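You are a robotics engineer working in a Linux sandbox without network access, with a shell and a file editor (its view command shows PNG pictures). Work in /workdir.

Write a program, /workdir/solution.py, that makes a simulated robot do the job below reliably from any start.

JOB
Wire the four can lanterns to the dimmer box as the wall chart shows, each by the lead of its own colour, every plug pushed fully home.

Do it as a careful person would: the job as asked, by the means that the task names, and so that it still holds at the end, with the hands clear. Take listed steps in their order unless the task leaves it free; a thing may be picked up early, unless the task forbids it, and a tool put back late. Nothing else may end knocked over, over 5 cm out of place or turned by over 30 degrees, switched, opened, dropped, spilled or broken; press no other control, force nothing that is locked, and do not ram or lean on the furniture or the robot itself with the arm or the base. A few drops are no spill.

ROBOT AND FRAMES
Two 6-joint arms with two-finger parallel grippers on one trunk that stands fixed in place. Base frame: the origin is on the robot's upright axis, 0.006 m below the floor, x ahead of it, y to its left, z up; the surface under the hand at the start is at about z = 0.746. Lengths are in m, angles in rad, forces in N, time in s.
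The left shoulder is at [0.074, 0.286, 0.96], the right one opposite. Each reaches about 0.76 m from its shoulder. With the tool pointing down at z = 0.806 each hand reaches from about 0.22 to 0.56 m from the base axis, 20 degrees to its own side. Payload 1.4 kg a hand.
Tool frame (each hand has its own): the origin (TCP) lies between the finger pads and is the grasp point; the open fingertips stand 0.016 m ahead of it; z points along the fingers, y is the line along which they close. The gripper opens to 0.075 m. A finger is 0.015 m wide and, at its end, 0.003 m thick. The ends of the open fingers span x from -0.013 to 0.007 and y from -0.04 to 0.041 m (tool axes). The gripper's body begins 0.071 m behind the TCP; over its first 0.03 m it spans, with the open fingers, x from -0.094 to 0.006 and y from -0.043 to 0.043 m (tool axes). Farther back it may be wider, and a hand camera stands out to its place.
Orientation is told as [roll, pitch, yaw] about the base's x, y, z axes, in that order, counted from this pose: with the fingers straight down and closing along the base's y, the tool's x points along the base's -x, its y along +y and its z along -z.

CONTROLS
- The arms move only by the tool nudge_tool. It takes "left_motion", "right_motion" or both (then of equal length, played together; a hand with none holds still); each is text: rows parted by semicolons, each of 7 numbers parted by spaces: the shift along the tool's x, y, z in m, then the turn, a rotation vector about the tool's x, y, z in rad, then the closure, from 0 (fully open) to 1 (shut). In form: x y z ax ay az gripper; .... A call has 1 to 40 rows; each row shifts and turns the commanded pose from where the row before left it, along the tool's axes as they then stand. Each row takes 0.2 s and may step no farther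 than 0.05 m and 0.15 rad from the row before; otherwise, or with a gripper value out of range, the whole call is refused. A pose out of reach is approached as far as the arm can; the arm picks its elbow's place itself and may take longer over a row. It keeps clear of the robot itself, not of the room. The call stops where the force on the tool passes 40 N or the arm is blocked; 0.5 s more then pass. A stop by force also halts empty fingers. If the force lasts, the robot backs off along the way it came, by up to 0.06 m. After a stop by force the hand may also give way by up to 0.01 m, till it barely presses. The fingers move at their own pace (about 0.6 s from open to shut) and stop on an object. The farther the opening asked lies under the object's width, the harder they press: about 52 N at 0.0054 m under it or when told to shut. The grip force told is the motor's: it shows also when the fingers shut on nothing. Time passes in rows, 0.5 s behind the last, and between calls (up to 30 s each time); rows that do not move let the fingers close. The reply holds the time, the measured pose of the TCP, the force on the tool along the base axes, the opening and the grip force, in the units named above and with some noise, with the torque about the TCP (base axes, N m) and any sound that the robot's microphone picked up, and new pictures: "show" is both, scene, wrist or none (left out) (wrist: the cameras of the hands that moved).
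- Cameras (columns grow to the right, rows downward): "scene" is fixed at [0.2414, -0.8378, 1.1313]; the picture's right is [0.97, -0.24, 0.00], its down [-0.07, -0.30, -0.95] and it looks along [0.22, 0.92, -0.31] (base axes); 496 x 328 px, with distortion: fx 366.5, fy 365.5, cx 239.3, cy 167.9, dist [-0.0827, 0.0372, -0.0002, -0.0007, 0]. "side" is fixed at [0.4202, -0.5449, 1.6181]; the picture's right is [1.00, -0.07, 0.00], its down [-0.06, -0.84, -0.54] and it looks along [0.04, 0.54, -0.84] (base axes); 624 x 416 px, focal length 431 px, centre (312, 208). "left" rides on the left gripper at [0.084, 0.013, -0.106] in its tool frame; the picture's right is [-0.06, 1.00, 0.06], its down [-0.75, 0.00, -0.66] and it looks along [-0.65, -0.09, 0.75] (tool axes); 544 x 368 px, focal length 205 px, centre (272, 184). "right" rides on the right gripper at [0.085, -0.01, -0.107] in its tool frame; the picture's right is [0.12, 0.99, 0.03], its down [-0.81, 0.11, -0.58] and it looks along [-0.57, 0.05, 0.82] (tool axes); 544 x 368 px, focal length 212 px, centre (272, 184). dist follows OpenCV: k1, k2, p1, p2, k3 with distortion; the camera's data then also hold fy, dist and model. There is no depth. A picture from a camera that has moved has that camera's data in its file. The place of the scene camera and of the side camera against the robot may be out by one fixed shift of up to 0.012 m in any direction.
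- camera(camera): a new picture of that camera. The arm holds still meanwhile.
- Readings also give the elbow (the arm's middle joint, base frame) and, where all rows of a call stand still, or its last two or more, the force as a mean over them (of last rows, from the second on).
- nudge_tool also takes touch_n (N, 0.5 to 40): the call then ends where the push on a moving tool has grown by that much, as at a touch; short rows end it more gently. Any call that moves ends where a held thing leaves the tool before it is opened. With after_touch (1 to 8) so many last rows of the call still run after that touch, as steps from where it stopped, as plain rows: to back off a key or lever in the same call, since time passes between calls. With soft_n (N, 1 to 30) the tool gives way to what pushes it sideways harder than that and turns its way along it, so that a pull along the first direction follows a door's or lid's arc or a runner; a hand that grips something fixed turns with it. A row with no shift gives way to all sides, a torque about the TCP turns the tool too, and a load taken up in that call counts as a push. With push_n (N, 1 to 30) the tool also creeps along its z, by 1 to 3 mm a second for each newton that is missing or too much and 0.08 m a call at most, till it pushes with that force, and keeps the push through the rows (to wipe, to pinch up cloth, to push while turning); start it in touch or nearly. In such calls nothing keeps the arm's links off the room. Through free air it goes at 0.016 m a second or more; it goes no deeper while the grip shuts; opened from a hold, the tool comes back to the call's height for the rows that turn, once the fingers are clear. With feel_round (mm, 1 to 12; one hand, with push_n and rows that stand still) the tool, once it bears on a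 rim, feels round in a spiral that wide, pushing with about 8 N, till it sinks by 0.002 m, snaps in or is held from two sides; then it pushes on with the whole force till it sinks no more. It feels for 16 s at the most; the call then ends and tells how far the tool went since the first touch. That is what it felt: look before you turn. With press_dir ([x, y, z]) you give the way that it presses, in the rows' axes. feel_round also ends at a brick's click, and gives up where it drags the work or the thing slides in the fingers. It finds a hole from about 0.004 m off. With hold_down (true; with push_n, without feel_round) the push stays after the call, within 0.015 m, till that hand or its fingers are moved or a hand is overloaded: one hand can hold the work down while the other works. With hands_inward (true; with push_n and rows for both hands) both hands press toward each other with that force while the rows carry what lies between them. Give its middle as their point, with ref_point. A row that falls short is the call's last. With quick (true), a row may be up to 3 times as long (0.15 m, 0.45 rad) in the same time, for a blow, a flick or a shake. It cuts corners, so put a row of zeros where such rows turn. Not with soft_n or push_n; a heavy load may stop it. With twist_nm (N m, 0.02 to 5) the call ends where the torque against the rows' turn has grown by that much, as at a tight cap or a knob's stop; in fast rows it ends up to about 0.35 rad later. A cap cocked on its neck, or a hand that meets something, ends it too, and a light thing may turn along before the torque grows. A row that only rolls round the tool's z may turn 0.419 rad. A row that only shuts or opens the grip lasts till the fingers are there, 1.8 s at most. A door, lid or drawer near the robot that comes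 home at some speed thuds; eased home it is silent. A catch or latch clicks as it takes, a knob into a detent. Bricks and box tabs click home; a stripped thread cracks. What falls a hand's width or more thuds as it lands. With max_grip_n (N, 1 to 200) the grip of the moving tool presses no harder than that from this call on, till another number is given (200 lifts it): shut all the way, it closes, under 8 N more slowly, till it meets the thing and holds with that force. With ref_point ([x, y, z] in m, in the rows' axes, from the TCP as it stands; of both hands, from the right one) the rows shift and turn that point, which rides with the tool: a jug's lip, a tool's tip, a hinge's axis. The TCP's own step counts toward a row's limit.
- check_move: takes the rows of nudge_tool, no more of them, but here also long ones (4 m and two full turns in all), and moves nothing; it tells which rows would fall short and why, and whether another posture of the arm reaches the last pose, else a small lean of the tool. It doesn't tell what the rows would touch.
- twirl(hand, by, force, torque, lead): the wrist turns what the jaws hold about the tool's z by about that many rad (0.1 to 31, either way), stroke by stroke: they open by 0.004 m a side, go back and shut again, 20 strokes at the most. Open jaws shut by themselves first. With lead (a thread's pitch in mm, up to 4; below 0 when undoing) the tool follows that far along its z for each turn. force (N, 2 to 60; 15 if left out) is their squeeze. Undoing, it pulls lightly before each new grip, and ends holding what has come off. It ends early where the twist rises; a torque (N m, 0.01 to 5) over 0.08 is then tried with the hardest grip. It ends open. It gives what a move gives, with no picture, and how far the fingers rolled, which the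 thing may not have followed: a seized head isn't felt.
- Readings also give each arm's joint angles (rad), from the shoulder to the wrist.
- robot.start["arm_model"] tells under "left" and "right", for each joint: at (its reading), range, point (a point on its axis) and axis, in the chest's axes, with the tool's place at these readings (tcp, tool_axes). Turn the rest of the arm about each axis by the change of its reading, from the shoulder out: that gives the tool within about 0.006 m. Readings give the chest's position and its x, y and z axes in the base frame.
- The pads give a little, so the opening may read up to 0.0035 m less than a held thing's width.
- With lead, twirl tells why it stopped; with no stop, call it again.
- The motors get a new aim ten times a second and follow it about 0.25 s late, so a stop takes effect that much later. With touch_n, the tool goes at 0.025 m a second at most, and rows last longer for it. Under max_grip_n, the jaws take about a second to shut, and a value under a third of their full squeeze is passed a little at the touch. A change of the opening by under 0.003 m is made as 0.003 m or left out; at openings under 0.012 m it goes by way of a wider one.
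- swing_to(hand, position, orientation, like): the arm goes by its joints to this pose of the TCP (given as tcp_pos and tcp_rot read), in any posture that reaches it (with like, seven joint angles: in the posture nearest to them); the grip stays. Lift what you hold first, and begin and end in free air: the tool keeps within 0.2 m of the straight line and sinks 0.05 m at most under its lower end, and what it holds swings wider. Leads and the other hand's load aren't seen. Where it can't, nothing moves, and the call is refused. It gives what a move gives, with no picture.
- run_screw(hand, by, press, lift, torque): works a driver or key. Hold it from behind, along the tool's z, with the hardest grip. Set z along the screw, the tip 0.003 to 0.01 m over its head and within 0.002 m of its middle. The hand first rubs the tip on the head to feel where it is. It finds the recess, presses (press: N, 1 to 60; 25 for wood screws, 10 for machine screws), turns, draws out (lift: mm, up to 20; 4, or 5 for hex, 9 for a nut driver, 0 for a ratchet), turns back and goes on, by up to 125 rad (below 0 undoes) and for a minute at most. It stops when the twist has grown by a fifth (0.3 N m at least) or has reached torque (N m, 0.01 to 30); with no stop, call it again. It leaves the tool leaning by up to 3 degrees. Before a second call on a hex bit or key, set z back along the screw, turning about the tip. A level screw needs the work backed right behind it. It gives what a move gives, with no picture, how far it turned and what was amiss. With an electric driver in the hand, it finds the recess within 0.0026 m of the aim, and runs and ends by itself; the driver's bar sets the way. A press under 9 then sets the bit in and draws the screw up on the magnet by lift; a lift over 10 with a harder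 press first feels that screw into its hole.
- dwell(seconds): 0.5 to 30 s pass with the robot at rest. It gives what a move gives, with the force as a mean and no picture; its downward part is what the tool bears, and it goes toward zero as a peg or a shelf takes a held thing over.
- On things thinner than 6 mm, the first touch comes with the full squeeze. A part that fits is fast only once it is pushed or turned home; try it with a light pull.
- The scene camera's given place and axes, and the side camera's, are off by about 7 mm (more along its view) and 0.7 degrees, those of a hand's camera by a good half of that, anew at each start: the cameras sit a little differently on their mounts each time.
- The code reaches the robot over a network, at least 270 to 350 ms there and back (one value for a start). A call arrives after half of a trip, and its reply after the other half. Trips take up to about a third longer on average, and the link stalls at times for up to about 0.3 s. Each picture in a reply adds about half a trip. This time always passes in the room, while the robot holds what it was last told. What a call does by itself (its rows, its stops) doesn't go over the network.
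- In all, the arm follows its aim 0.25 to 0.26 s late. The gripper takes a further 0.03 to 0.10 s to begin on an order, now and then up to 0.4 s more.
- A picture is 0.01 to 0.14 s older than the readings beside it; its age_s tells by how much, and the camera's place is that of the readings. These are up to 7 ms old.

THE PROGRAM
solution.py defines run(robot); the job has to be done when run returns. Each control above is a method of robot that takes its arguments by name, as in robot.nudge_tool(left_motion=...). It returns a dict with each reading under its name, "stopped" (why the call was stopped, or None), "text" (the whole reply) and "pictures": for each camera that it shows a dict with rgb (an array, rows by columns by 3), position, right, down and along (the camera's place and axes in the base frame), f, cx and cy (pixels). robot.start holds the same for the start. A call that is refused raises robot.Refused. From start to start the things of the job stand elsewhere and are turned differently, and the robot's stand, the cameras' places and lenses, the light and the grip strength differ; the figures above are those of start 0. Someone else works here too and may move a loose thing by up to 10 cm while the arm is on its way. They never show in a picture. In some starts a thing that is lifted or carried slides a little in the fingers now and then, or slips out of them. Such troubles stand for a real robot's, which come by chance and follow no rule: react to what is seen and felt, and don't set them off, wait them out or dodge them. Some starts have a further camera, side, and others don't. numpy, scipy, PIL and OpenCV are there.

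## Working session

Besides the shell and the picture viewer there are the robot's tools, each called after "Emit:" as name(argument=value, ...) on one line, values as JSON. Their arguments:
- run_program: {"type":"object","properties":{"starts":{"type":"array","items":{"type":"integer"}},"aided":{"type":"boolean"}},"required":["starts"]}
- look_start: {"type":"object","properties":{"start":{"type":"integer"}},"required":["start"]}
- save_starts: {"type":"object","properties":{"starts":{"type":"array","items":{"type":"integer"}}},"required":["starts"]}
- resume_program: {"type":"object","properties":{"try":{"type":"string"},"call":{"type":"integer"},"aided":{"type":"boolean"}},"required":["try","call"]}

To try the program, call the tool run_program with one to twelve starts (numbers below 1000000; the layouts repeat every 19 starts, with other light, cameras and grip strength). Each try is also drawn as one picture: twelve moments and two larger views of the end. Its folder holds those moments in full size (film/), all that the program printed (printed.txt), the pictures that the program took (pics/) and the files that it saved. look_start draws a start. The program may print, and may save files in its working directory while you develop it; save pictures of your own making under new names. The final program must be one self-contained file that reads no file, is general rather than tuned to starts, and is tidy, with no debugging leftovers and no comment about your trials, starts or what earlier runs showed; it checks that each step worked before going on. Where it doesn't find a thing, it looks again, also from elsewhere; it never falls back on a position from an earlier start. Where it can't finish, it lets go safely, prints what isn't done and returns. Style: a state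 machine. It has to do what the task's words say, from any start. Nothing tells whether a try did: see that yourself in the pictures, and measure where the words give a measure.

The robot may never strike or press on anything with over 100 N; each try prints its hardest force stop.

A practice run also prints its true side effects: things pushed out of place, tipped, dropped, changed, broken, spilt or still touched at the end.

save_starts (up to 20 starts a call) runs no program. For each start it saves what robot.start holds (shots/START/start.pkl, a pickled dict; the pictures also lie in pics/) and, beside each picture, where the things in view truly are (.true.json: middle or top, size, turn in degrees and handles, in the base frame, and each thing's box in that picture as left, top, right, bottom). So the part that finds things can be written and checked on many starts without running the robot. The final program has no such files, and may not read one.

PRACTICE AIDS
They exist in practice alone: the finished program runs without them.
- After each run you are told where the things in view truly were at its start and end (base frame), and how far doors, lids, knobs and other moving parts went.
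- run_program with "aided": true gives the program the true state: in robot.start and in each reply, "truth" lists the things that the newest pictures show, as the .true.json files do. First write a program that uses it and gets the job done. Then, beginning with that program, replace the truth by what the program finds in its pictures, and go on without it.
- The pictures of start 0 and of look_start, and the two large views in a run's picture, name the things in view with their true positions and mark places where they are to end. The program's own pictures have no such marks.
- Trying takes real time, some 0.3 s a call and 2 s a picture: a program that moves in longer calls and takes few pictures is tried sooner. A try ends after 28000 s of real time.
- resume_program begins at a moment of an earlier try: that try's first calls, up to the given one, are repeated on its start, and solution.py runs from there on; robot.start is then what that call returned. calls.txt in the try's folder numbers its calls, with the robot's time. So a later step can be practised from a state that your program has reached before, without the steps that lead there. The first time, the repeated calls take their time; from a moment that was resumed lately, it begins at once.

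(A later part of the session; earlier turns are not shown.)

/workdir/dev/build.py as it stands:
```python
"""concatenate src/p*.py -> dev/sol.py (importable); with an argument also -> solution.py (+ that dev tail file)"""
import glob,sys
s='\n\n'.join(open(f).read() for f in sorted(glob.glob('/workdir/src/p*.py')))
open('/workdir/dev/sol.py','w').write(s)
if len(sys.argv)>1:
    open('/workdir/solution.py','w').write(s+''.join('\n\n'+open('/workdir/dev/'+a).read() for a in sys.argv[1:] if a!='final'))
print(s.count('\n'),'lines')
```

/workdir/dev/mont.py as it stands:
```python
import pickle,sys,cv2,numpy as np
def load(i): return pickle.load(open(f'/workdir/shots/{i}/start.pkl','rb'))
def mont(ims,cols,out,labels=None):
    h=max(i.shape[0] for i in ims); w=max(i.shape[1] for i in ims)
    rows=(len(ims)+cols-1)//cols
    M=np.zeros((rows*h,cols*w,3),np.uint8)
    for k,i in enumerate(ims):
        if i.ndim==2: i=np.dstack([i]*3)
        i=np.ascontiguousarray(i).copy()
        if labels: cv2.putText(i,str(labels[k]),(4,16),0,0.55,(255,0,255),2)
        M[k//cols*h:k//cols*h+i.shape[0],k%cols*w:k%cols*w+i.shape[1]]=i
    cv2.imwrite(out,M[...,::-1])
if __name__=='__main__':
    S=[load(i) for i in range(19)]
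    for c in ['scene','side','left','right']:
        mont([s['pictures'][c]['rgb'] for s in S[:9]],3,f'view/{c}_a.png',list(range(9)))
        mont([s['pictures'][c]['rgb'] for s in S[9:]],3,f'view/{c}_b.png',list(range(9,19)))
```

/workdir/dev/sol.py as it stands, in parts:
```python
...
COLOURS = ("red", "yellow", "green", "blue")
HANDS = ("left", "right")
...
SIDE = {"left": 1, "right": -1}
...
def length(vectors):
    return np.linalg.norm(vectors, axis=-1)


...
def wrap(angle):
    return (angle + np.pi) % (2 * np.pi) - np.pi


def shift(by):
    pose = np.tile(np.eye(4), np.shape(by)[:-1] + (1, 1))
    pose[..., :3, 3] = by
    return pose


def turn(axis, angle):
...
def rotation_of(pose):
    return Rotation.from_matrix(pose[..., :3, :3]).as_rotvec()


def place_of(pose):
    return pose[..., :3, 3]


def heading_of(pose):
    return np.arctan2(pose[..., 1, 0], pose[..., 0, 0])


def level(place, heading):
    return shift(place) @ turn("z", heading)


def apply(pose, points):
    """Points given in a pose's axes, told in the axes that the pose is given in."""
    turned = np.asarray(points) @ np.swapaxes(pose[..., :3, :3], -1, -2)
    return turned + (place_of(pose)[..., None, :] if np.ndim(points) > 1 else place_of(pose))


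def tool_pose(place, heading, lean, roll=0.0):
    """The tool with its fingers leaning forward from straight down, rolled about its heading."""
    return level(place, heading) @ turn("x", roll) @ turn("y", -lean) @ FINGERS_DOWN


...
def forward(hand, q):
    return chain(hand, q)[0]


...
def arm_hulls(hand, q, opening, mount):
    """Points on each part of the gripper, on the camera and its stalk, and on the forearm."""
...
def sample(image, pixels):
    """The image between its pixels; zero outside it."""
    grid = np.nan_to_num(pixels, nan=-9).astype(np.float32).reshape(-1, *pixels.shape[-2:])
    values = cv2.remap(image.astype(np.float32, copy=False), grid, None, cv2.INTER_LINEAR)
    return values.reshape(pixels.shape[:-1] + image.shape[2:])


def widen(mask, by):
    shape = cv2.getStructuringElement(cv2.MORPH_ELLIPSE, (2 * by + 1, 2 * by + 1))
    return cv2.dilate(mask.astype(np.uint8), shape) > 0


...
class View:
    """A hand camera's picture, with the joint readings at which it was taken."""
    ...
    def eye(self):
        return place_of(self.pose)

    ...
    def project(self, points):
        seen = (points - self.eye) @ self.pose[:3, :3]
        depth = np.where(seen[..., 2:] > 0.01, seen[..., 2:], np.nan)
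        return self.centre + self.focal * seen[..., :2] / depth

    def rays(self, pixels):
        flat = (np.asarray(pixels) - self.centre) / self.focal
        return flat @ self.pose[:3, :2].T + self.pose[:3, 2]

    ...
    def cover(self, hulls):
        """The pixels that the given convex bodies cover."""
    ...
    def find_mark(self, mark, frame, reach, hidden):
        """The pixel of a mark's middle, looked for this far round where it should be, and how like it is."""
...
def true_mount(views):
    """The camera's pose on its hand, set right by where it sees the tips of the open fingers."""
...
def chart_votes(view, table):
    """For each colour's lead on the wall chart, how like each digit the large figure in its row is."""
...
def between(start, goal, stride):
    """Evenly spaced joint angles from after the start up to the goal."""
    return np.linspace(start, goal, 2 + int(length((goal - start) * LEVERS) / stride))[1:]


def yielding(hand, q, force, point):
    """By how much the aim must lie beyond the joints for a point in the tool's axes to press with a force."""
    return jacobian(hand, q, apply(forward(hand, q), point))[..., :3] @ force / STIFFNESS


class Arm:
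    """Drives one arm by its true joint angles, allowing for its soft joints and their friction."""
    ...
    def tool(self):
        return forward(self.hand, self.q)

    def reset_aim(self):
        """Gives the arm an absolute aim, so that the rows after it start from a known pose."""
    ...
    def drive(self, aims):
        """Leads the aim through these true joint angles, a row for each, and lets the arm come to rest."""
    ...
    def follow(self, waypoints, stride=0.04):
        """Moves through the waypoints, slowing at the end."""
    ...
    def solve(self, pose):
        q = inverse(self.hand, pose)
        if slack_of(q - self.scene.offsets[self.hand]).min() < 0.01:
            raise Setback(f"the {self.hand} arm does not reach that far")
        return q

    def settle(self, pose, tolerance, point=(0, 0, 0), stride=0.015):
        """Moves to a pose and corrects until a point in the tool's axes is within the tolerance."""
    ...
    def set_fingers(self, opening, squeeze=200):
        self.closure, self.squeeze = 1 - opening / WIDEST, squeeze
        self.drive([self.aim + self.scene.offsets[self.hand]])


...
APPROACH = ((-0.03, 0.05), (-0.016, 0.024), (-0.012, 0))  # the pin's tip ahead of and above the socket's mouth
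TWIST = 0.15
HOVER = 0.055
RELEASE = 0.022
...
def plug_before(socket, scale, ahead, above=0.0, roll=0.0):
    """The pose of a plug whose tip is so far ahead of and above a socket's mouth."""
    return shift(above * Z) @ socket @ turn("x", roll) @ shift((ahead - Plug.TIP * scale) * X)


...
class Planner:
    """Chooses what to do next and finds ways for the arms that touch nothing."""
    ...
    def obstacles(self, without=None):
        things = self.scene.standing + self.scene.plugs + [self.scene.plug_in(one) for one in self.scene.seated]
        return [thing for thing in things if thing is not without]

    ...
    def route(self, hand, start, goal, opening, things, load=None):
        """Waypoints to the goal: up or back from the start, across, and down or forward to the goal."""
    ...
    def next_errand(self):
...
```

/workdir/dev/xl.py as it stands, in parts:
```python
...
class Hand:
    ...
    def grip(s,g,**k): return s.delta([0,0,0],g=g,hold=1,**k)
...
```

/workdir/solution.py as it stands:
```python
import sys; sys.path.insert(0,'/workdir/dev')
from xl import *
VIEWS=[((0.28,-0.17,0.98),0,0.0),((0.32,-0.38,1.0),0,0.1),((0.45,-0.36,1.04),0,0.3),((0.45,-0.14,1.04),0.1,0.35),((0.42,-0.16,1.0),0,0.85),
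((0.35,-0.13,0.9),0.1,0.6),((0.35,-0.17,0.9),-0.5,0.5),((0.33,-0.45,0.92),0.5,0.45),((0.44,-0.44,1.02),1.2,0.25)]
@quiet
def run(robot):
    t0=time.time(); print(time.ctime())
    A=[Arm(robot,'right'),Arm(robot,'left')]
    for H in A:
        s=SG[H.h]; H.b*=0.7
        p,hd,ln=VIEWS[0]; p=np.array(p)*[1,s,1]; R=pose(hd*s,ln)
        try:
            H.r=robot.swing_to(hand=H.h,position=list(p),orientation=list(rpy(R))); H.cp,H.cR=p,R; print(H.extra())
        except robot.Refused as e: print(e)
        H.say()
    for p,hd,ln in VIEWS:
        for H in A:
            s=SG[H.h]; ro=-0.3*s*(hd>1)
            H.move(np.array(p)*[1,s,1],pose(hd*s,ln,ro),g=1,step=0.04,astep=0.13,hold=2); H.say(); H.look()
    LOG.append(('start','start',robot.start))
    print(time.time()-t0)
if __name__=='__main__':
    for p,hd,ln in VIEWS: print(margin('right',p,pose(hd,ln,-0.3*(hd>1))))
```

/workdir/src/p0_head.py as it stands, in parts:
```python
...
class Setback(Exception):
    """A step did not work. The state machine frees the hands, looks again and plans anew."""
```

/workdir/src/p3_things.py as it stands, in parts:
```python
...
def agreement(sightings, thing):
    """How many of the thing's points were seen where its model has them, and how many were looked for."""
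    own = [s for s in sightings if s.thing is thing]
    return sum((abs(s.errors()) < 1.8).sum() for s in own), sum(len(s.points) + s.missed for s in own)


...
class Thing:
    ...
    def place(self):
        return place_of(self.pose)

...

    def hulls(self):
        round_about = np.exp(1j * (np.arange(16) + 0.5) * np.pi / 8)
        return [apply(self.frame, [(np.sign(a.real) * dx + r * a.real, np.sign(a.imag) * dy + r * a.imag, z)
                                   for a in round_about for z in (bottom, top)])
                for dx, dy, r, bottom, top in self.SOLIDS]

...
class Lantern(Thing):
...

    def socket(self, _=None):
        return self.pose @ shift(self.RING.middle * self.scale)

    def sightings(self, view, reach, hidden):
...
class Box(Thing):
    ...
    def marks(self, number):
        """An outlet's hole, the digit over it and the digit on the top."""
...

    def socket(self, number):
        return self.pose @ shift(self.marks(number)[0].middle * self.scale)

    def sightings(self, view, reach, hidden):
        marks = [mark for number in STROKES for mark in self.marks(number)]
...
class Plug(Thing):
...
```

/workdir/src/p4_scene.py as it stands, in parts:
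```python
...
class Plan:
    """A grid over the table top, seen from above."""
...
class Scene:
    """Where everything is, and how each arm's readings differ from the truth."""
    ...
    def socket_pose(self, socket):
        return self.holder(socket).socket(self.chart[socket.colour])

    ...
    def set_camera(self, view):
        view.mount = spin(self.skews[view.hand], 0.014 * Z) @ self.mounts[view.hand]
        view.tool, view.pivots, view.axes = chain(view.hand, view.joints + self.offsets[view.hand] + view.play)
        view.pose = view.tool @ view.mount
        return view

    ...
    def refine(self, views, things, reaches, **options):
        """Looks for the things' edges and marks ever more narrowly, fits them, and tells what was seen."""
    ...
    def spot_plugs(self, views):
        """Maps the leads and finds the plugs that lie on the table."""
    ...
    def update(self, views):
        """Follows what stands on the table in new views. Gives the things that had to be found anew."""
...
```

```bash
cd /workdir && python3 - <<'EOF'
s=open('src/p4_scene.py').read()
s+='''
    def held_plug(self, view, colour, expected):
        """The pose, in the tool's axes, of the plug between the fingers; None if it is not there."""
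        hidden = widen(view.cover(self.lanterns[colour].hulls()[1:]), 3)
        plug, values, spread = Plug(colour, view.tool @ expected, self.scale), np.zeros(3), np.array([0.0015, 0.003, 0.05])

        def errors(aside, up, pitch):
            plug.pose = view.tool @ expected @ shift((0, aside, up)) @ turn("y", pitch)
            return np.concatenate([[]] + [s.errors() for s in sightings])

        for reach in (0.005, 0.003, 0.002):
            sightings = plug.sightings(view, reach, hidden)
            for _ in range(3):
                slopes = np.transpose([errors(*values) - errors(*(values + step)) for step in np.diag(spread / 10)]) * 10
                weighted = slopes.T / (0.4 + errors(*values) ** 2)
                values += spread * np.linalg.solve(weighted @ slopes + np.eye(3), weighted @ errors(*values) - values / spread)
            errors(*values)
        body = apply(plug.frame, list(itertools.product((-0.008, 0, 0.008), (-0.003, 0.003), (-0.003, 0.003))))
        return np.linalg.inv(view.tool) @ plug.pose if sample(view.masks[colour], view.project(body)).mean() > 0.4 else None

    def socket_seen(self, view, socket):
        """The socket's pose as the arm's own readings have to meet it, and whether its mouth was in sight."""
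        holder, pose = self.holder(socket), self.socket_pose(socket)
        mark = holder.marks(self.chart[socket.colour])[0]
        pixel, likeness = view.find_mark(mark, holder.frame, 0.004, self.hidden(view, holder) | widen(view.coloured, 1))
        if likeness > 0.72:
            ray = view.rays(pixel)
            pose[:3, 3] = view.eye + ray * ((place_of(pose) - view.eye) @ pose[:3, 0]) / (ray @ pose[:3, 0])
        read = forward(view.hand, view.joints + self.offsets[view.hand])
        return read @ np.linalg.inv(view.tool) @ pose, likeness > 0.72
'''
open('src/p4_scene.py','w').write(s)
s=open('src/p3_things.py').read()
s=s.replace('''    def socket(self, _=None):
        return self.pose @ shift(self.RING.middle * self.scale)
''','''    def marks(self, _):
        return [self.RING]
''')
s=s.replace('''    def socket(self, number):
        return self.pose @ shift(self.marks(number)[0].middle * self.scale)

''','')
s=s.replace('''    def hulls(self):''','''    def socket(self, number):
        return self.pose @ shift(self.marks(number)[0].middle * self.scale)

    def hulls(self):''')
open('src/p3_things.py','w').write(s)
EOF
cat > src/p7_machine.py <<'EOF'
# ---------------------------------------------------------------- the state machine

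# Where the right hand looks from (place, heading, lean); the left hand mirrors them.
REST = ((0.31, -0.41, 1.01), 0.15, 0.1)
OVERVIEWS = (((0.28, -0.17, 0.98), 0, 0), REST)
MORE_VIEWS = (((0.45, -0.36, 1.04), 0, 0.3), ((0.45, -0.14, 1.04), 0.1, 0.35), ((0.42, -0.16, 1.0), 0, 0.85))
LOW_VIEWS = (((0.35, -0.13, 0.9), 0.1, 0.6), ((0.33, -0.45, 0.92), 0.5, 0.45))
CHART_VIEWS = (((0.45, -0.1, 1.11), 0.1, 1.3), ((0.47, -0.25, 1.15), 0.2, 1.25), ((0.48, 0, 1.16), 0.2, 1.3))

PUSHES = ((7, 2), (10, 4), (13, 6), (16, 9), (19, 12), (22, 15), (25, 18))  # forward and downward


class State(Enum):
    SURVEY = auto()
    READ_CHART = auto()
    LOOK = auto()
    CHOOSE = auto()
    PICK = auto()
    LAY = auto()
    LINE_UP = auto()
    PUSH_HOME = auto()
    LET_GO = auto()
    RECOVER = auto()
    FINISH = auto()


class Wiring:
    """The job. Each state is the method of its name, which checks its step and gives the next state."""

    def __init__(self, robot):
        self.robot, self.scene = robot, Scene(table=0.741)
        self.planner = Planner(self.scene)
        self.arms = {hand: Arm(robot, hand, self.scene) for hand in HANDS}
        self.errand = self.held = self.mouth = None
        self.setbacks = self.errands = 0

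    def run(self):
        state = State.SURVEY
        while state:
            try:
                state = getattr(self, state.name.lower())()
            except Setback as setback:
                print(f"{state.name}: {setback}")
                self.setbacks += 1
                state = State.RECOVER

    # -- moving and looking

    @property
    def arm(self):
        return self.arms[self.errand.hand]

    def view(self, arm):
        other = next(one for one in self.arms.values() if one is not arm)
        hulls = arm_hulls(other.hand, other.q, other.opening, self.scene.mounts[other.hand])
        picture = self.robot.camera(camera=arm.hand)["pictures"][arm.hand]
        return self.scene.set_camera(View(picture, arm.hand, arm.readings, arm.opening, hulls))

    def travel(self, arm, pose, opening=None):
        """Brings the hand to a pose by a free way, setting the empty fingers as it arrives."""
        holding = self.held is not None and arm is self.arm
        load = apply(self.held, [Plug.TIP * X, -Plug.TAIL * X]) if holding else None
        things = self.planner.obstacles(self.errand.thing if holding else None)
        arm.follow(self.planner.route(arm.hand, arm.q, arm.solve(pose), arm.opening, things, load), 0.025 if holding else 0.04)

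    def viewpoint(self, hand, spot):
        (x, y, z), heading, lean = spot
        return tool_pose((x, -SIDE[hand] * y, z), -SIDE[hand] * heading, lean)

    def tour(self, spots):
        """Each hand in turn takes a picture from each spot and goes back to rest."""
        views = []
        for arm in sorted(self.arms.values(), key=lambda one: SIDE[one.hand] * place_of(one.tool)[1]):
            for spot in spots:
                self.travel(arm, self.viewpoint(arm.hand, spot))
                views.append(self.view(arm))
            self.rest(arm)
        return views

    def rest(self, arm):
        pose = self.viewpoint(arm.hand, REST)
        if length(place_of(pose - arm.tool)) > 0.03:
            self.travel(arm, pose)

    # -- the states

    def survey(self):
        scene = self.scene
        for hand, arm in self.arms.items():
            first = View(self.robot.start["pictures"][hand], hand, arm.readings, arm.opening, [])
            scene.mounts[hand] = first.mount
            arm.reset_aim()
            self.rest(arm)
            second = View(self.robot.camera(camera=hand)["pictures"][hand], hand, arm.readings, arm.opening, [])
            scene.mounts[hand] = true_mount([first, second])
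            arm.set_fingers(0)
        views = self.tour(MORE_VIEWS + LOW_VIEWS[:1] + OVERVIEWS + LOW_VIEWS[1:])
        if not scene.survey(views):
            raise Setback("the lanterns and the box were not all found")
        return State.READ_CHART

    def read_chart(self):
        votes = np.zeros((4, 4))
        for spot in CHART_VIEWS:
            votes += sum(chart_votes(view, self.scene.table) for view in self.tour([spot]))
            (second, _), (first, order) = sorted((votes[range(4), order].sum(), order)
                                                 for order in itertools.permutations(range(4)))[-2:]
            print(votes.round(2).tolist())
            if first > second + 0.3:
                self.scene.chart = {colour: place + 1 for colour, place in zip(COLOURS, order)}
                print("The chart shows", self.scene.chart)
                return State.CHOOSE
        raise Setback("the chart could not be read")

    def look(self):
        scene, views = self.scene, []
        for spots in (OVERVIEWS, MORE_VIEWS):
            views += self.tour(spots)
            moved = scene.update(views)
            scene.spot_plugs(views)
            if not moved and len(scene.plugs) == len(scene.pending):
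                break
        scene.refine(views, scene.plugs, (0.005, 0.003))
        for arm in self.arms.values():
            arm.reset_aim()
        return State.CHOOSE

    def choose(self):
        self.errand = self.planner.next_errand()
        self.errands += 1
        if not self.errand or self.errands > 30:
            return State.FINISH
        return State.PICK

    def pick(self):
        scene, arm, errand, plug = self.scene, self.arm, self.errand, self.errand.thing
        arm.set_fingers(errand.opening)
        self.planner.failures[plug.colour, arm.hand] += 0.5
        self.travel(arm, shift(HOVER * Z) @ plug.pose @ errand.grip)
        view, plug.known = self.view(arm), plug.pose
        if scene.update([view]):
            raise Setback("something has been moved")
        seen, sought = agreement(scene.refine([view], [plug], (0.008, 0.004, 0.002)), plug)
        if seen < max(6, 0.4 * sought):
            raise Setback(f"the {plug.colour} plug is not where it was")
        lying = arm.tool @ np.linalg.inv(view.tool) @ plug.pose
        lying = level(place_of(lying), heading_of(lying))
        arm.settle(shift(0.014 * Z) @ lying @ errand.grip, 0.002)
        arm.follow([arm.solve(shift(-0.005 * Z) @ lying @ errand.grip)], 0.008)
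        arm.set_fingers(0)
        along = (place_of(lying - arm.tool @ np.linalg.inv(errand.grip))) @ lying[:3, 0]
        self.held = np.linalg.inv(errand.grip) @ shift(along * X)
        arm.follow([arm.solve(shift(HOVER * Z) @ lying @ errand.grip)], 0.015)
        self.check_hold(self.view(arm))
        self.planner.failures[plug.colour, arm.hand] -= 0.5
        return State.LINE_UP if errand.socket else State.LAY

    def check_hold(self, view):
        held = self.scene.held_plug(view, self.errand.thing.colour, self.held)
        if held is None or not 0.008 < self.arm.opening < 0.014:
            raise Setback(f"the {self.errand.thing.colour} plug is not held well")
        self.held = held

    def lay(self):
        arm, pose = self.arm, self.errand.goal @ self.errand.grip
        self.travel(arm, shift(HOVER * Z) @ pose)
        arm.follow([arm.solve(shift(-0.003 * Z) @ pose)], 0.012)
        return State.LET_GO

    def plug_at(self, ahead, above=0.0, twist=0.0):
        """The tool's pose that brings the held plug's tip so far ahead of and above the socket's mouth."""
        return plug_before(self.mouth, self.scene.scale, ahead, above, self.errand.roll + twist) @ np.linalg.inv(self.held)

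    @property
    def tip(self):
        return apply(self.held, Plug.TIP * self.scene.scale * X)

    def depth(self):
        return apply(np.linalg.inv(self.mouth) @ self.arm.tool, self.tip)[0]

    def line_up(self):
        scene, arm, socket = self.scene, self.arm, self.errand.socket
        self.planner.failures[socket, arm.hand] += 0.4
        self.mouth = scene.socket_pose(socket)
        self.travel(arm, self.plug_at(*APPROACH[0]))
        for stop, tolerance in zip(APPROACH[1:], (0.004, 0.0008)):
            view = self.view(arm)
            if scene.update([view]):
                raise Setback("something has been moved")
            self.check_hold(view)
            self.mouth, in_sight = scene.socket_seen(view, socket)
            arm.settle(self.plug_at(*stop), tolerance, self.tip, 0.01)
        return State.PUSH_HOME

    def push_home(self):
        arm = self.arm
        arm.settle(self.plug_at(-0.005), 0.0008, self.tip, 0.004)
        arm.snapped = False
        arm.follow([arm.solve(self.plug_at(0.007))], 0.003)
        touch = depth = self.depth()
        for onward, downward in PUSHES:
            force = onward * self.mouth[:3, 0] - downward * Z
            twists = TWIST * np.array([0, 1, 1, -1, -1, 1, 1, -1, -1, 0.5, 0])
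            q = arm.solve(self.plug_at(depth + 0.002, 0, twists))
            aims = q + yielding(arm.hand, q, force, self.tip)
            was_home = arm.snapped
            arm.drive([*between(arm.aim + self.scene.offsets[arm.hand], aims[0], 0.015), *aims[1:]])
            gain, depth = self.depth() - depth, self.depth()
            print(f"   push {onward} touch {touch*1000:.1f} in {(depth-touch)*1000:.1f} snap {arm.snapped} F {(arm.force @ self.mouth[:3,:3]).round(1)}")
            if was_home or depth - touch > 0.012:
                break
        q = arm.q
        arm.drive(between(arm.aim + self.scene.offsets[arm.hand], q, 0.015))
        if arm.snapped:
            self.scene.seated.add(self.errand.socket)
            return State.LET_GO
        arm.follow([arm.solve(self.plug_at(-0.025))], 0.01)
        raise Setback("the plug did not go home")

    def let_go(self):
        arm = self.arm
        arm.set_fingers(RELEASE)
        self.held = None
        arm.follow([arm.solve(shift(0.02 * Z) @ arm.tool @ shift(-0.015 * Z))], 0.012)
        return State.LOOK

    def recover(self):
        if self.setbacks > 4:
            return State.FINISH
        if self.held is not None:
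            if self.arm.opening > 0.002:
                self.errand.goal = self.errand.thing.pose
                return State.LAY
            self.held = None
        return State.LOOK

    def finish(self):
        print("pending", self.scene.pending)


def run(robot):
    Wiring(robot).run()
EOF
cat > dev/log.py <<'EOF'
# ---- dev logging tail
import os,sys,time,pickle,traceback,copy
os.environ['OMP_NUM_THREADS']='1'; cv2.setNumThreads(1)
np.set_printoptions(precision=1,suppress=True,linewidth=200)
class Spy:
    def __init__(s,r): s.r=r; s.start=r.start; s.Refused=r.Refused; s.n=0; s.t=0; s.truth=r.start.get('truth')
    def __getattr__(s,name):
        def call(**k):
            s.n+=1; r=getattr(s.r,name)(**k); s.t=r.get('time_s',s.t)
            if name=='camera': s.truth=r.get('truth')
            for l in r['text'].split('\n'):
                if l.startswith(('heard','stop')) or 'out of reach' in l: print('   !',s.n,l[:250])
            return r
        return call
MOVES=[]
def hook(cls,name,after=None,before=None):
    f=getattr(cls,name)
    def g(self,*a,**k):
        b=before(self,*a,**k) if before else None
        r=f(self,*a,**k)
        if after: after(self,r,b,*a,**k)
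        return r
    setattr(cls,name,g)
def desc(t): return f'{t.colour} {type(t).__name__} {t.place[:2]*1000} {np.degrees(t.heading):.0f}'
def snapshot(W):
    S=copy.copy(W.scene); S.plan=None; S.leads={c:cv2.imencode('.png',np.uint8(g.clip(0,1)*255))[1] for c,g in S.leads.items()}
    D={k:v for k,v in W.__dict__.items() if k not in('robot','scene','planner','arms','views')}
    D.update(scene=S,planner={k:v for k,v in W.planner.__dict__.items() if k!='scene'},arms={h:{k:v for k,v in a.__dict__.items() if k not in('robot','scene')} for h,a in W.arms.items()})
    return D
def state_in(name):
    def before(W):
        print(f'[{W.robot.n}] t{W.robot.t:.0f} r{time.time()-T0:.0f} {name}')
        if name in('choose','look','finish','line_up'): pickle.dump(snapshot(W),open(f'snap_{W.robot.n}.pkl','wb'))
    return before
def chosen(W,r,b):
    e=W.errand
    if e: print('   ',e.hand,desc(e.thing),'->',tuple(e.socket) if e.socket else (place_of(e.goal)[:2]*1000,round(np.degrees(heading_of(e.goal)))),f'cost {e.cost:.2f} lean {np.arccos(-e.grip[2,2]):.2f} hd {np.degrees(np.arctan2(-e.grip[0,1],e.grip[1,1])):.0f} roll {e.roll} open {e.opening}')
def install():
    import types
    m=types.ModuleType('sol'); m.__dict__.update(globals()); sys.modules['sol']=m
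    for v in list(globals().values()):
        if isinstance(v,type) and v.__module__==__name__: v.__module__='sol'
    for st in State: hook(Wiring,st.name.lower(),before=state_in(st.name.lower()))
    hook(Wiring,'choose',after=chosen)
    hook(Arm,'drive',before=lambda a,*_,**k:(a.readings,a.aim),after=lambda a,r,b,aims,**k:MOVES.append((a.hand,a.robot.n,b[0],b[1],a.readings,a.aim,len(aims),a.force)))
    hook(Arm,'settle',before=lambda a,*_,**k:a.robot.n,after=lambda a,r,b,pose,tol,point=(0,0,0),*_,**k:print('    settle',a.robot.n-b,(apply(a.tool,point)-apply(pose,point))*1000))
    def held(W,r,b,view):
        D=W.errand.grip@W.held; print(f'    held [{W.robot.n}]',place_of(D)*1000,np.degrees(rotation_of(D)),'w',W.arm.opening)
    hook(Wiring,'check_hold',after=held)
    hook(Scene,'socket_seen',after=lambda S,r,b,view,s:print('    mouth',r[1],place_of(np.linalg.inv(S.socket_pose(s))@r[0])*1000,place_of(r[0])*1000,f'{np.degrees(heading_of(r[0])):.1f}'))
    def upd(S,r,b,views):
        o=[f'{t.colour} {(t.place-place_of(p))*1000} {np.degrees(wrap(t.heading-heading_of(p))):.0f}' for t,p in zip(S.standing,b) if length(t.place-place_of(p))>.004 or abs(wrap(t.heading-heading_of(p)))>.05]
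        if o or r: print('    update',o,[t.colour for t in r])
    hook(Scene,'update',before=lambda S,v:[t.pose for t in S.standing],after=upd)
def restore(W,f):
    D=pickle.load(open(f,'rb')); S=D.pop('scene'); S.plan=Plan(0.001); S.leads={c:cv2.imdecode(g,0).astype(np.float32)/255 for c,g in S.leads.items()}
    W.scene.__dict__.update(S.__dict__); W.planner.__dict__.update(D.pop('planner'))
    for h,a in D.pop('arms').items(): W.arms[h].__dict__.update(a)
    W.__dict__.update(D); W.robot.n=int(f.split('_')[-1][:-4])
def body(W): W.run()
def run(robot):
    global T0; T0=time.time(); install()
    o=sys.stdout; sys.stdout=open('out.txt','w',buffering=1)
    try: W=Wiring(Spy(robot)); body(W)
    except Exception: traceback.print_exc(file=sys.stdout)
    finally: pickle.dump(MOVES,open('moves.pkl','wb')); sys.stdout=o
    print('seated',len(W.scene.seated),'errands',W.errands,'setbacks',W.setbacks)
EOF
python3 dev/build.py log.py
```

```text
1424 lines
```

Emit:
run_program(starts=[9,13])

```text
start 9: the program ran to its end; ended at 548 s after 241 calls; force stops 0; side effects: yellow lead b is still touched; picture: runs/024_start9/film.png
truly, at the start (base frame, m): green lead middle [0.397, 0.18, 0.739]; green plug middle [0.349, 0.398, 0.743], turned -66.0 degrees; green plug middle [0.489, -0.016, 0.743], turned -105.0 degrees; red lead middle [0.37, -0.127, 0.74]; red plug middle [0.291, 0.089, 0.743], turned -49.0 degrees; red plug middle [0.435, -0.347, 0.743], turned 136.0 degrees; blue lead middle [0.318, 0.064, 0.74]; blue plug middle [0.277, 0.279, 0.743], turned -72.0 degrees; blue plug middle [0.272, -0.154, 0.743], turned -136.0 degrees; yellow lead middle [0.372, -0.021, 0.741]; yellow plug middle [0.419, 0.182, 0.743], turned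 -151.0 degrees; yellow plug middle [0.361, -0.243, 0.743], turned -91.0 degrees; red can lantern middle [0.458, 0.257, 0.82], turned -53.0 degrees; yellow can lantern middle [0.581, 0.171, 0.82], turned -110.0 degrees; dimmer box middle [0.571, 0.003, 0.775], turned -98.0 degrees; blue can lantern middle [0.568, -0.294, 0.82], turned -82.0 degrees
truly, at the end (base frame, m): green lead middle [0.377, 0.021, 0.74]; green plug middle [0.375, 0.218, 0.743], turned 140.0 degrees; green plug middle [0.494, -0.015, 0.744], turned 38.0 degrees; red lead middle [0.333, -0.057, 0.741]; red plug middle [0.285, 0.096, 0.743], turned -48.0 degrees; red plug middle [0.402, -0.22, 0.743], turned -7.0 degrees; blue lead middle [0.318, 0.064, 0.74]; blue plug middle [0.277, 0.281, 0.743], turned -106.0 degrees; blue plug middle [0.272, -0.154, 0.743], turned 128.0 degrees; yellow lead middle [0.351, 0.055, 0.745]; yellow plug middle [0.433, 0.212, 0.743], turned -138.0 degrees; yellow plug middle [0.47, -0.023, 0.767], turned 167.0 degrees; dimmer box middle [0.578, 0.004, 0.775], turned -103.0 degrees; green can lantern middle [0.556, -0.155, 0.82], turned -92.0 degrees; yellow can lantern middle [0.581, 0.171, 0.82], turned -110.0 degrees; red can lantern middle [0.47, 0.264, 0.82], turned -42.0 degrees
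seated 0 errands 5 setbacks 5

start 13: the program ran to its end; ended at 62 s after 33 calls; force stops 0; side effects: none; picture: runs/024_start13/film.png
truly, at the start (base frame, m): green lead middle [0.335, 0.11, 0.746]; green plug middle [0.367, 0.317, 0.748], turned -12.0 degrees; green plug middle [0.31, -0.085, 0.748], turned -101.0 degrees; red lead middle [0.379, -0.015, 0.745]; red plug middle [0.309, 0.186, 0.748], turned -33.0 degrees; red plug middle [0.328, -0.226, 0.748], turned -99.0 degrees; blue lead middle [0.396, -0.034, 0.746]; blue plug middle [0.405, 0.187, 0.748], turned -143.0 degrees; blue plug middle [0.433, -0.246, 0.748], turned -51.0 degrees; yellow lead middle [0.399, -0.136, 0.744]; yellow plug middle [0.436, 0.092, 0.748], turned -142.0 degrees; yellow plug middle [0.362, -0.363, 0.748], turned -105.0 degrees; green can lantern middle [0.51, -0.187, 0.829], turned -116.0 degrees; blue can lantern middle [0.528, -0.387, 0.829], turned -121.0 degrees; yellow can lantern middle [0.556, 0.116, 0.829], turned -89.0 degrees; red can lantern middle [0.51, 0.295, 0.829], turned -33.0 degrees
truly, at the end (base frame, m): green lead middle [0.335, 0.11, 0.746]; green plug middle [0.367, 0.317, 0.748], turned -12.0 degrees; green plug middle [0.31, -0.085, 0.748], turned -101.0 degrees; red lead middle [0.379, -0.015, 0.745]; red plug middle [0.309, 0.186, 0.748], turned -33.0 degrees; red plug middle [0.328, -0.226, 0.748], turned -99.0 degrees; blue lead middle [0.396, -0.034, 0.746]; blue plug middle [0.405, 0.187, 0.748], turned -143.0 degrees; blue plug middle [0.433, -0.246, 0.748], turned -51.0 degrees; yellow lead middle [0.399, -0.136, 0.744]; yellow plug middle [0.436, 0.092, 0.748], turned -142.0 degrees; yellow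 plug middle [0.362, -0.363, 0.748], turned -105.0 degrees; green can lantern middle [0.51, -0.187, 0.829], turned -116.0 degrees; red can lantern middle [0.51, 0.295, 0.829], turned -33.0 degrees; blue can lantern middle [0.528, -0.387, 0.829], turned -121.0 degrees; dimmer box middle [0.629, -0.059, 0.782], turned -111.0 degrees
seated 0 errands 0 setbacks 5
```

```bash
cd /workdir; cut -c1-220 runs/024_start9/out.txt; cut -c1-250 runs/024_start13/out.txt | head -12
```

```text
[0] t0 r0 survey
[38] t73 r54 read_chart
[[0.31, 0.76, 0.4, 0.0], [0.15, 0.0, 0.05, 0.83], [0.4, 0.0, 0.0, 0.14], [0.14, 0.17, 0.34, 0.08]]
The chart shows {'red': 2, 'yellow': 4, 'green': 1, 'blue': 3}
[44] t106 r70 choose
    right green Plug [485.1  -9.2] -36 -> ('green', False) cost 0.50 lean 0.78 hd -0 roll 0.0 open 0.032
[44] t106 r71 pick
    settle 2 [0.5 0.4 0.3]
    held [53] [-0.9  0.2 -3.4] [-0.   7.7  0. ] w 0.0109
[53] t125 r86 line_up
    held [55] [-0.9  0.2 -3.4] [-0.   7.7  0. ] w 0.0109
    mouth True [ 0.9 -0.4  0.7] [ 491.6 -144.1  777.5] -6.0
    settle 1 [-0.1 -0.2 -0.7]
    held [57] [-0.9  0.1 -3.3] [-0.   7.8  0. ] w 0.0109
    mouth True [ 0.9 -0.3  0.7] [ 490.2 -144.   777.4] -6.1
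    settle 4 [-0.1 -0.5 -0.3]
[61] t144 r125 push_home
    settle 5 [ 0.1 -0.4 -0.1]
   push 7 touch 8.6 in 3.9 snap False F [-3.5 -0.9 -0.9]
   push 10 touch 8.6 in 6.9 snap False F [-3.9 -0.3 -1.8]
   push 13 touch 8.6 in 21.7 snap False F [-3.4 -0.9 -1.2]
PUSH_HOME: the plug did not go home
[72] t171 r176 recover
[72] t171 r176 lay
[74] t182 r196 let_go
[76] t185 r200 look
    update ['green [18.4 -1.7 -0.4] 2'] []
[86] t207 r212 choose
    left green Plug [492.6 -11.8] 10 -> ('green', False) cost 0.56 lean 0.86 hd -0 roll -0.25 open 0.032
[86] t207 r213 pick
    update ['green [0.9 0.4 0.5] 5'] []
    settle 3 [-0.7 -0.2 -0.8]
    held [96] [-0.8 -0.2 -0.4] [-0.   0.5  0. ] w 0.0109
[96] t226 r226 line_up
    held [98] [-0.8 -0.2 -0.4] [ 0.   0.5 -0. ] w 0.0109
    mouth True [ 0.2 -2.8  3.8] [ 507.4 -153.6  780.8] 1.7
    settle 1 [-1.  -0.2  3.3]
    update ['green [ 6.  -1.  -1.2] -1'] []
    held [100] [-0.8  0.3 -0.4] [0.  0.5 0. ] w 0.0109
    mouth True [ 2.6 -0.6  2.8] [ 515.7 -151.8  778.6] 1.3
    settle 4 [-0.5 -0.5  0.3]
[104] t240 r249 push_home
    settle 5 [-0.7  1.3 -2. ]
   push 7 touch -0.4 in 13.4 snap False F [-1.5 -4.5  2.1]
PUSH_HOME: the plug did not go home
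[113] t260 r279 recover
[113] t260 r279 lay
[115] t267 r291 let_go
[117] t271 r295 look
[127] t292 r308 choose
    right red Plug [285.8  93.7] 109 -> ('red', False) cost 0.56 lean 0.78 hd -0 roll 0.0 open 0.032
[127] t292 r308 pick
    settle 3 [0.6 0.5 0. ]
    held [137] [-0.   0.1 -2.8] [-0.   9.5 -0. ] w 0.0109
[137] t310 r322 line_up
    update ['yellow [-4.3 -0.8 -0.1] -2'] []
    held [139] [-0.   0.1 -2.8] [-0.   9.5 -0. ] w 0.0109
    mouth True [2.2 2.9 5.4] [414.6 240.2 782.3] 37.0
    settle 1 [-1.6 -2.   1.8]
    held [141] [ 0.   0.3 -2.5] [ 0.   8.9 -0. ] w 0.0109
    mouth True [2.8 0.3 5.4] [416.9 237.9 782.5] 36.4
    settle 5 [-1.  -3.  -3.3]
[146] t327 r351 push_home
    settle 5 [0.4 0.2 0.4]
   push 7 touch 4.8 in 2.7 snap False F [-3.  -0.4 -1.5]
   push 10 touch 4.8 in 6.6 snap False F [-2.9 -0.6  0.6]
   push 13 touch 4.8 in 19.0 snap False F [-1.  -0.4 -1.7]
PUSH_HOME: the plug did not go home
[157] t356 r412 recover
[157] t356 r412 lay
[159] t365 r435 let_go
[161] t370 r440 look
    update ['red [13.8  8.5 -0.5] 3'] []
[171] t393 r454 choose
    right green Plug [366.4 226.4] 94 -> ('green', True) cost 0.60 lean 0.78 hd -0 roll 0.0 open 0.032
[171] t393 r454 pick
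    update ['red [ 1.  -0.   0.1] 7'] []
    settle 2 [-0.9  1.2  0.1]
    held [180] [-5.3  0.1 -2.5] [-0.  -0.7 -0. ] w 0.0109
[180] t411 r469 line_up
    held [182] [-5.3 -0.1 -2.7] [-0.  -0.9 -0. ] w 0.0109
    mouth False [1.9 0.8 4.8] [528.9  71.3 780.3] -8.4
    settle 2 [-0.4  1.8  2.1]
    held [185] [-5.3 -0.  -4.4] [-0.   8.1  0. ] w 0.0109
    mouth True [-0.1  1.5  3.3] [528.   72.7 778.2] -8.8
    settle 5 [-0.2  1.6 -0.1]
[190] t430 r502 push_home
    settle 5 [-0.5 -0.3 -0.4]
   push 7 touch 2.8 in 6.3 snap False F [-6.1 -3.1 -2.4]
   push 10 touch 2.8 in 21.3 snap False F [-4.9 -0.4 -1.3]
PUSH_HOME: the plug did not go home
[200] t455 r545 recover
[200] t455 r545 lay
[202] t463 r563 let_go
[204] t467 r567 look
    update ['box [5.7 2.6 1.1] -3'] []
[214] t490 r580 choose
    left yellow Plug [ 359.1 -237.8] -90 -> ('yellow', True) cost 0.62 lean 0.78 hd -0 roll 0.0 open 0.032
[214] t490 r580 pick
    settle 3 [ 0.4 -0.1 -0.3]
    held [224] [-0.6  0.1 -1.9] [0.  3.7 0. ] w 0.0109
[224] t508 r596 line_up
    held [226] [-0.6 -0.1 -1.2] [ 0.  -0.1 -0. ] w 0.0109
    mouth True [ 2.1 -0.1  3.5] [515.6 -29.6 779.3] -12.1
    settle 1 [-1.3  0.1  2.5]
    held [228] [-0.6 -0.  -1.9] [-0.   4.1 -0. ] w 0.0109
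    mouth True [ 1.6 -0.4  2. ] [515.7 -29.8 777.5] -11.9
    settle 3 [ 0.4  0.1 -0.3]
[231] t524 r627 push_home
    settle 5 [-1.2  1.6 -2.2]
   push 7 touch 3.1 in 5.0 snap False F [-1.4 -1.1 -2.1]
   push 10 touch 3.1 in 12.2 snap False F [-0.3 -3.  -1.5]
PUSH_HOME: the plug did not go home
[241] t548 r673 recover
[241] t548 r673 finish
pending [Socket(colour='red', on_box=False), Socket(colour='red', on_box=True), Socket(colour='yellow', on_box=False), Socket(colour='yellow', on_box=True), Socket(colour='green', on_box=False), Socket(colour='green', on
[0] t0 r0 survey
SURVEY: there is no free way for the right arm
[33] t62 r37 recover
[33] t62 r37 look
LOOK: there is no free way for the right arm
[33] t62 r37 recover
[33] t62 r37 look
LOOK: there is no free way for the right arm
[33] t62 r37 recover
[33] t62 r37 look
LOOK: there is no free way for the right arm
[33] t62 r37 recover
```

```bash
cd /workdir; ls runs/024_start9/pics | grep -v json | tr '\n' ' '; ls runs/024_start9/film; sed -n 60,73p runs/024_start9/calls.txt | cut -c1-200; cat > dev/pz.py <<'EOF'
"""pz.py run zoom(0=full) call numbers... -> view/a.png"""
import sys,glob,cv2
sys.path.insert(0,'/workdir/dev')
from mont import mont
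d=glob.glob('/workdir/runs/'+sys.argv[1])[0]; z=float(sys.argv[2]); ims=[];L=[]
for n in sys.argv[3:]:
    for f in glob.glob(f'{d}/pics/{int(n):03d}_*.png'):
        im=cv2.imread(f)[...,::-1]
        if 'left' in f or 'right' in f: im=im[::-1,::-1]
        if z: w=int(180/z); im=cv2.resize(im[205-w:205+w,268-w:268+w],None,fx=z,fy=z,interpolation=cv2.INTER_CUBIC)
        ims.append(im);L.append(f.split('/')[-1][:-4])
mont(ims,min(len(ims),4 if z else 3),'/workdir/view/a.png',L)
EOF
python3 dev/pz.py 024_start9 3 47 53 55 57 96 100 141 228
```

```text
000_left.png 000_right.png 000_scene.png 000_side.png 004_left.png 009_right.png 013_right.png 015_right.png 018_right.png 020_right.png 023_right.png 025_right.png 028_right.png 032_left.png 034_left.png 037_left.png 039_left.png 042_left.png 044_left.png 047_left.png 051_right.png 055_left.png 062_right.png 069_right.png 072_right.png 074_right.png 101_right.png 103_right.png 105_left.png 108_left.png 114_left.png 121_left.png 124_left.png 126_left.png 148_left.png 150_left.png 152_right.png 155_right.png 160_right.png 168_right.png 170_right.png 172_right.png 197_right.png 199_right.png 202_left.png 204_left.png 209_right.png 216_right.png 218_right.png 221_right.png 244_right.png 247_right.png 249_left.png 251_left.png 256_left.png 264_left.png 266_left.png 268_left.png 00_0s.png
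01_24s.png
02_54s.png
03_90s.png
04_115s.png
05_149s.png
06_190s.png
07_239s.png
08_304s.png
09_363s.png
10_452s.png
11_548s.png
60 142.2 s nudge_tool
61 143.5 s nudge_tool
62 145.4 s nudge_tool
63 146.6 s nudge_tool
64 148.0 s nudge_tool
65 149.3 s nudge_tool
66 150.5 s nudge_tool
67 153.2 s nudge_tool
68 158.3 s nudge_tool
69 162.3 s nudge_tool
70 166.4 s nudge_tool
71 167.9 s nudge_tool
72 171.3 s nudge_tool
73 179.4 s nudge_tool
```

View /workdir/view/a.png

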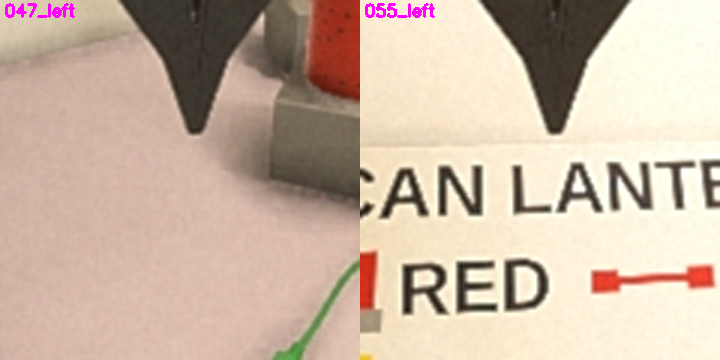

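```bash
cd /workdir; python3 - <<'EOF'
s=open('dev/pz.py').read()
s=s.replace('''for n in sys.argv[3:]:
    for f in glob.glob(f'{d}/pics/{int(n):03d}_*.png'):''','''C=[int(l.split()[0]) for l in open(d+'/calls.txt') if 'camera' in l and l[0].isdigit()]
F=sorted([f for f in glob.glob(d+'/pics/*.png') if '/000_' not in f],key=lambda f:int(f.split('/')[-1].split('_')[0]))
M=dict(zip(C[::-1],F[::-1]))
for n in sys.argv[3:]:
    n=min(M,key=lambda c:abs(c-int(n)))
    for f in [M[n]]:''').replace("L.append(f.split('/')[-1][:-4])","L.append(n)")
open('dev/pz.py','w').write(s)
EOF
python3 dev/pz.py 024_start9 3 47 53 55 57 96 100 141 228
```

```text
(no output)
```

View /workdir/view/a.png

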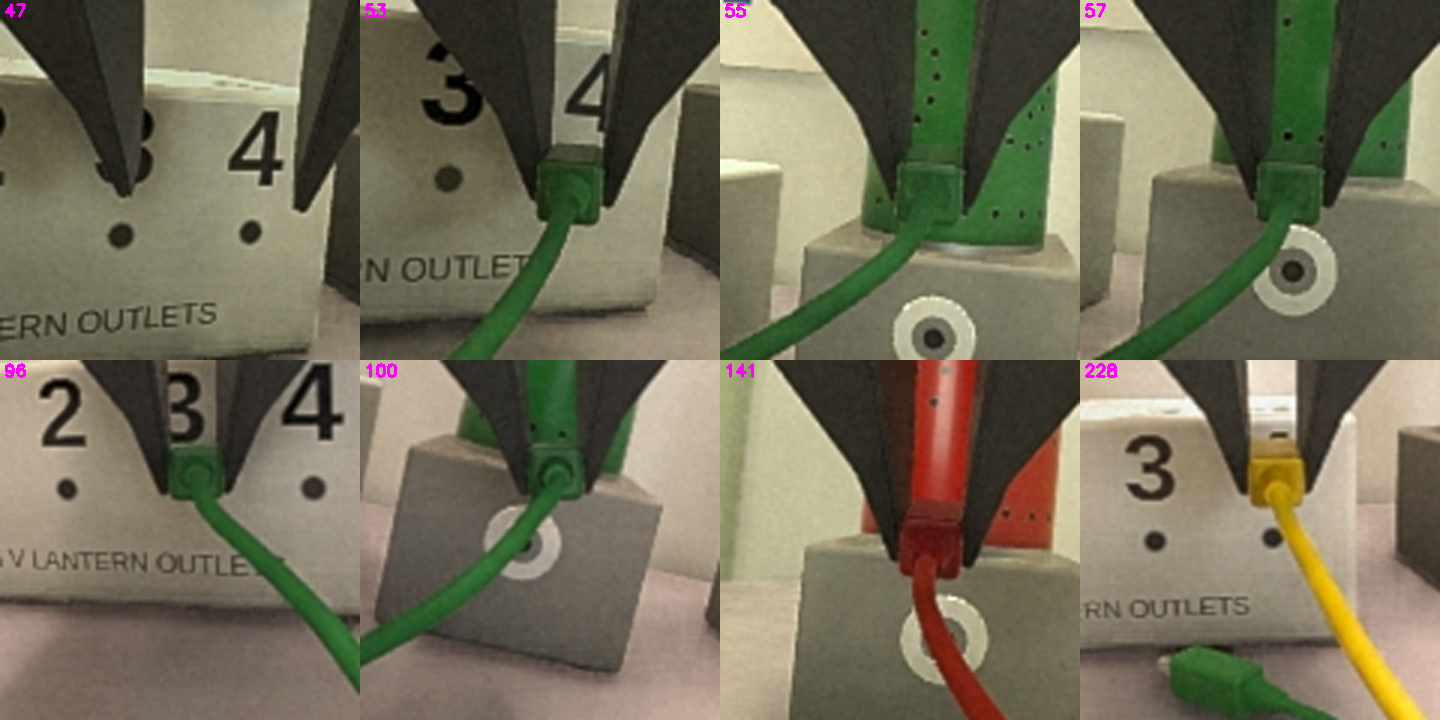

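```bash
cd /workdir; cat runs/024_start9/pics/074_right.json; cat > dev/rp.py <<'EOF'
"""replay helpers: views and snapshots of a run"""
from sol import *
import glob,json,pickle
from mont import mont
np.set_printoptions(precision=1,suppress=True,linewidth=200)
class Run:
    def __init__(s,name):
        s.d=d=glob.glob('/workdir/runs/'+name)[0]
        C=[int(l.split()[0]) for l in open(d+'/calls.txt') if 'camera' in l and l[0].isdigit()]
        F=sorted([f for f in glob.glob(d+'/pics/*.png') if '/000_' not in f],key=lambda f:int(f.split('/')[-1].split('_')[0]))
        s.M=dict(zip(C[::-1],F[::-1])); s.N=sorted(int(f.split('_')[-1][:-4]) for f in glob.glob(d+'/snap_*.pkl'))
    def snap(s,n):
        D=pickle.load(open(f'{s.d}/snap_{max(k for k in s.N if k<=n)}.pkl','rb')); S=D['scene']; S.plan=Plan(0.001)
        S.leads={c:cv2.imdecode(g,0).astype(np.float32)/255 for c,g in S.leads.items()}; return D
    def view(s,n,S=None,opening=0.011):
        f=s.M[n]; h=f.split('_')[-1][:-4]; J=json.load(open(f[:-4]+'.json')); J['rgb']=cv2.imread(f)[...,::-1]
        if not hasattr(s,'mv'): s.mv=pickle.load(open(s.d+'/moves.pkl','rb'))
        q={m[0]:m[4] for m in s.mv if m[1]<=n}; o=[x for x in HANDS if x!=h][0]
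        v=View(J,h,q[h],opening,arm_hulls(o,q[o]+S.offsets[o],0.02,S.mounts[o]) if S and o in q else [])
        return S.set_camera(v) if S else v
def overlay(v,things,z=6,w=30,c=None,pts=()):
    c=np.round(v.project(apply(v.tool,0.012*Z)) if c is None else c).astype(int); lo=c-w
    im=cv2.resize(np.clip(v.image,0,255).astype(np.uint8)[lo[1]:lo[1]+2*w,lo[0]:lo[0]+2*w],None,fx=z,fy=z,interpolation=cv2.INTER_CUBIC)
    px=lambda p:tuple(np.round((p-lo+.5)*z-.5).astype(int).tolist())
    for t in things:
        C=np.array(list(itertools.product((-1,1),repeat=3)))
        for a,b in itertools.combinations(C,2):
            if (a!=b).sum()==1: cv2.line(im,*[px(v.project(apply(t.frame,x*Plug.HALF))) for x in (a,b)],(255,0,255),1,cv2.LINE_AA)
        cv2.circle(im,px(v.project(apply(t.frame,Plug.TIP*X))),3,(0,255,255),-1)
    for p in pts: cv2.circle(im,px(p),2,(255,255,255),-1)
    return im[::-1,::-1]
EOF
cd dev; cat > t1.py <<'EOF'
from rp import *
R=Run('024_start9'); ims=[]
for n in (53,96,137,224):
    D=R.snap(n); S=D['scene']; v=R.view(n,S); e=D['errand']
    for H in (np.linalg.inv(e.grip),D['held']):
        p=Plug(e.thing.colour,v.tool@H,S.scale); s=p.sightings(v,.003,v.grey<0)[0]; ims.append(overlay(v,[p],pts=s.pixels))
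    print(S.scale,s.errors())
mont(ims,4,'/workdir/view/a.png')
EOF
python3 t1.py
```

```text
{"position": [0.3126, -0.1422, 0.8091], "right": [0.0276, 0.9924, -0.1204], "down": [-0.0234, 0.121, 0.9924], "along": [0.9993, -0.0246, 0.0265], "f": 228.4, "cx": 272.0, "cy": 184.0, "age_s": 0.044}0.983346693312797 [-0.1 -0.1 -0.2 -0.2  0.3 -1.2 -0.7 -0.3 -0.4 -0.1  0.2 -0.7 -1.3 -1.4 -1.2  1.4  1.1  1.   1.3  0.8  0.8  0.4]
0.983346693312797 [-1.1 -0.7 -0.1  0.2 -0.6 -0.2 -0.5 -0.4 -0.1 -0.3 -1.5 -1.9  0.4  0.2  1.8  0.5 -0.3 -1.2  0.3  0.6  0.2 -0.8]
0.983346693312797 [-0.4 -0.3 -0.3 -0.3 -0.4 -0.3 -0.2 -0.1 -0.4 -0.5 -0.6  0.1 -0.3 -0.3 -0.1 -0.4 -0.2  0.3 -0.3  0.8  0.6  0.4 -0.9]
0.983346693312797 [ 0.2 -0.7 -0.4 -0.2  0.1  0.2 -0.4 -1.3 -0.  -0.7  0.3 -0.4 -2.6 -2.5 -0.1  3.2  0.6  0.7 -0.5  1.2  0.7  0.6]
```

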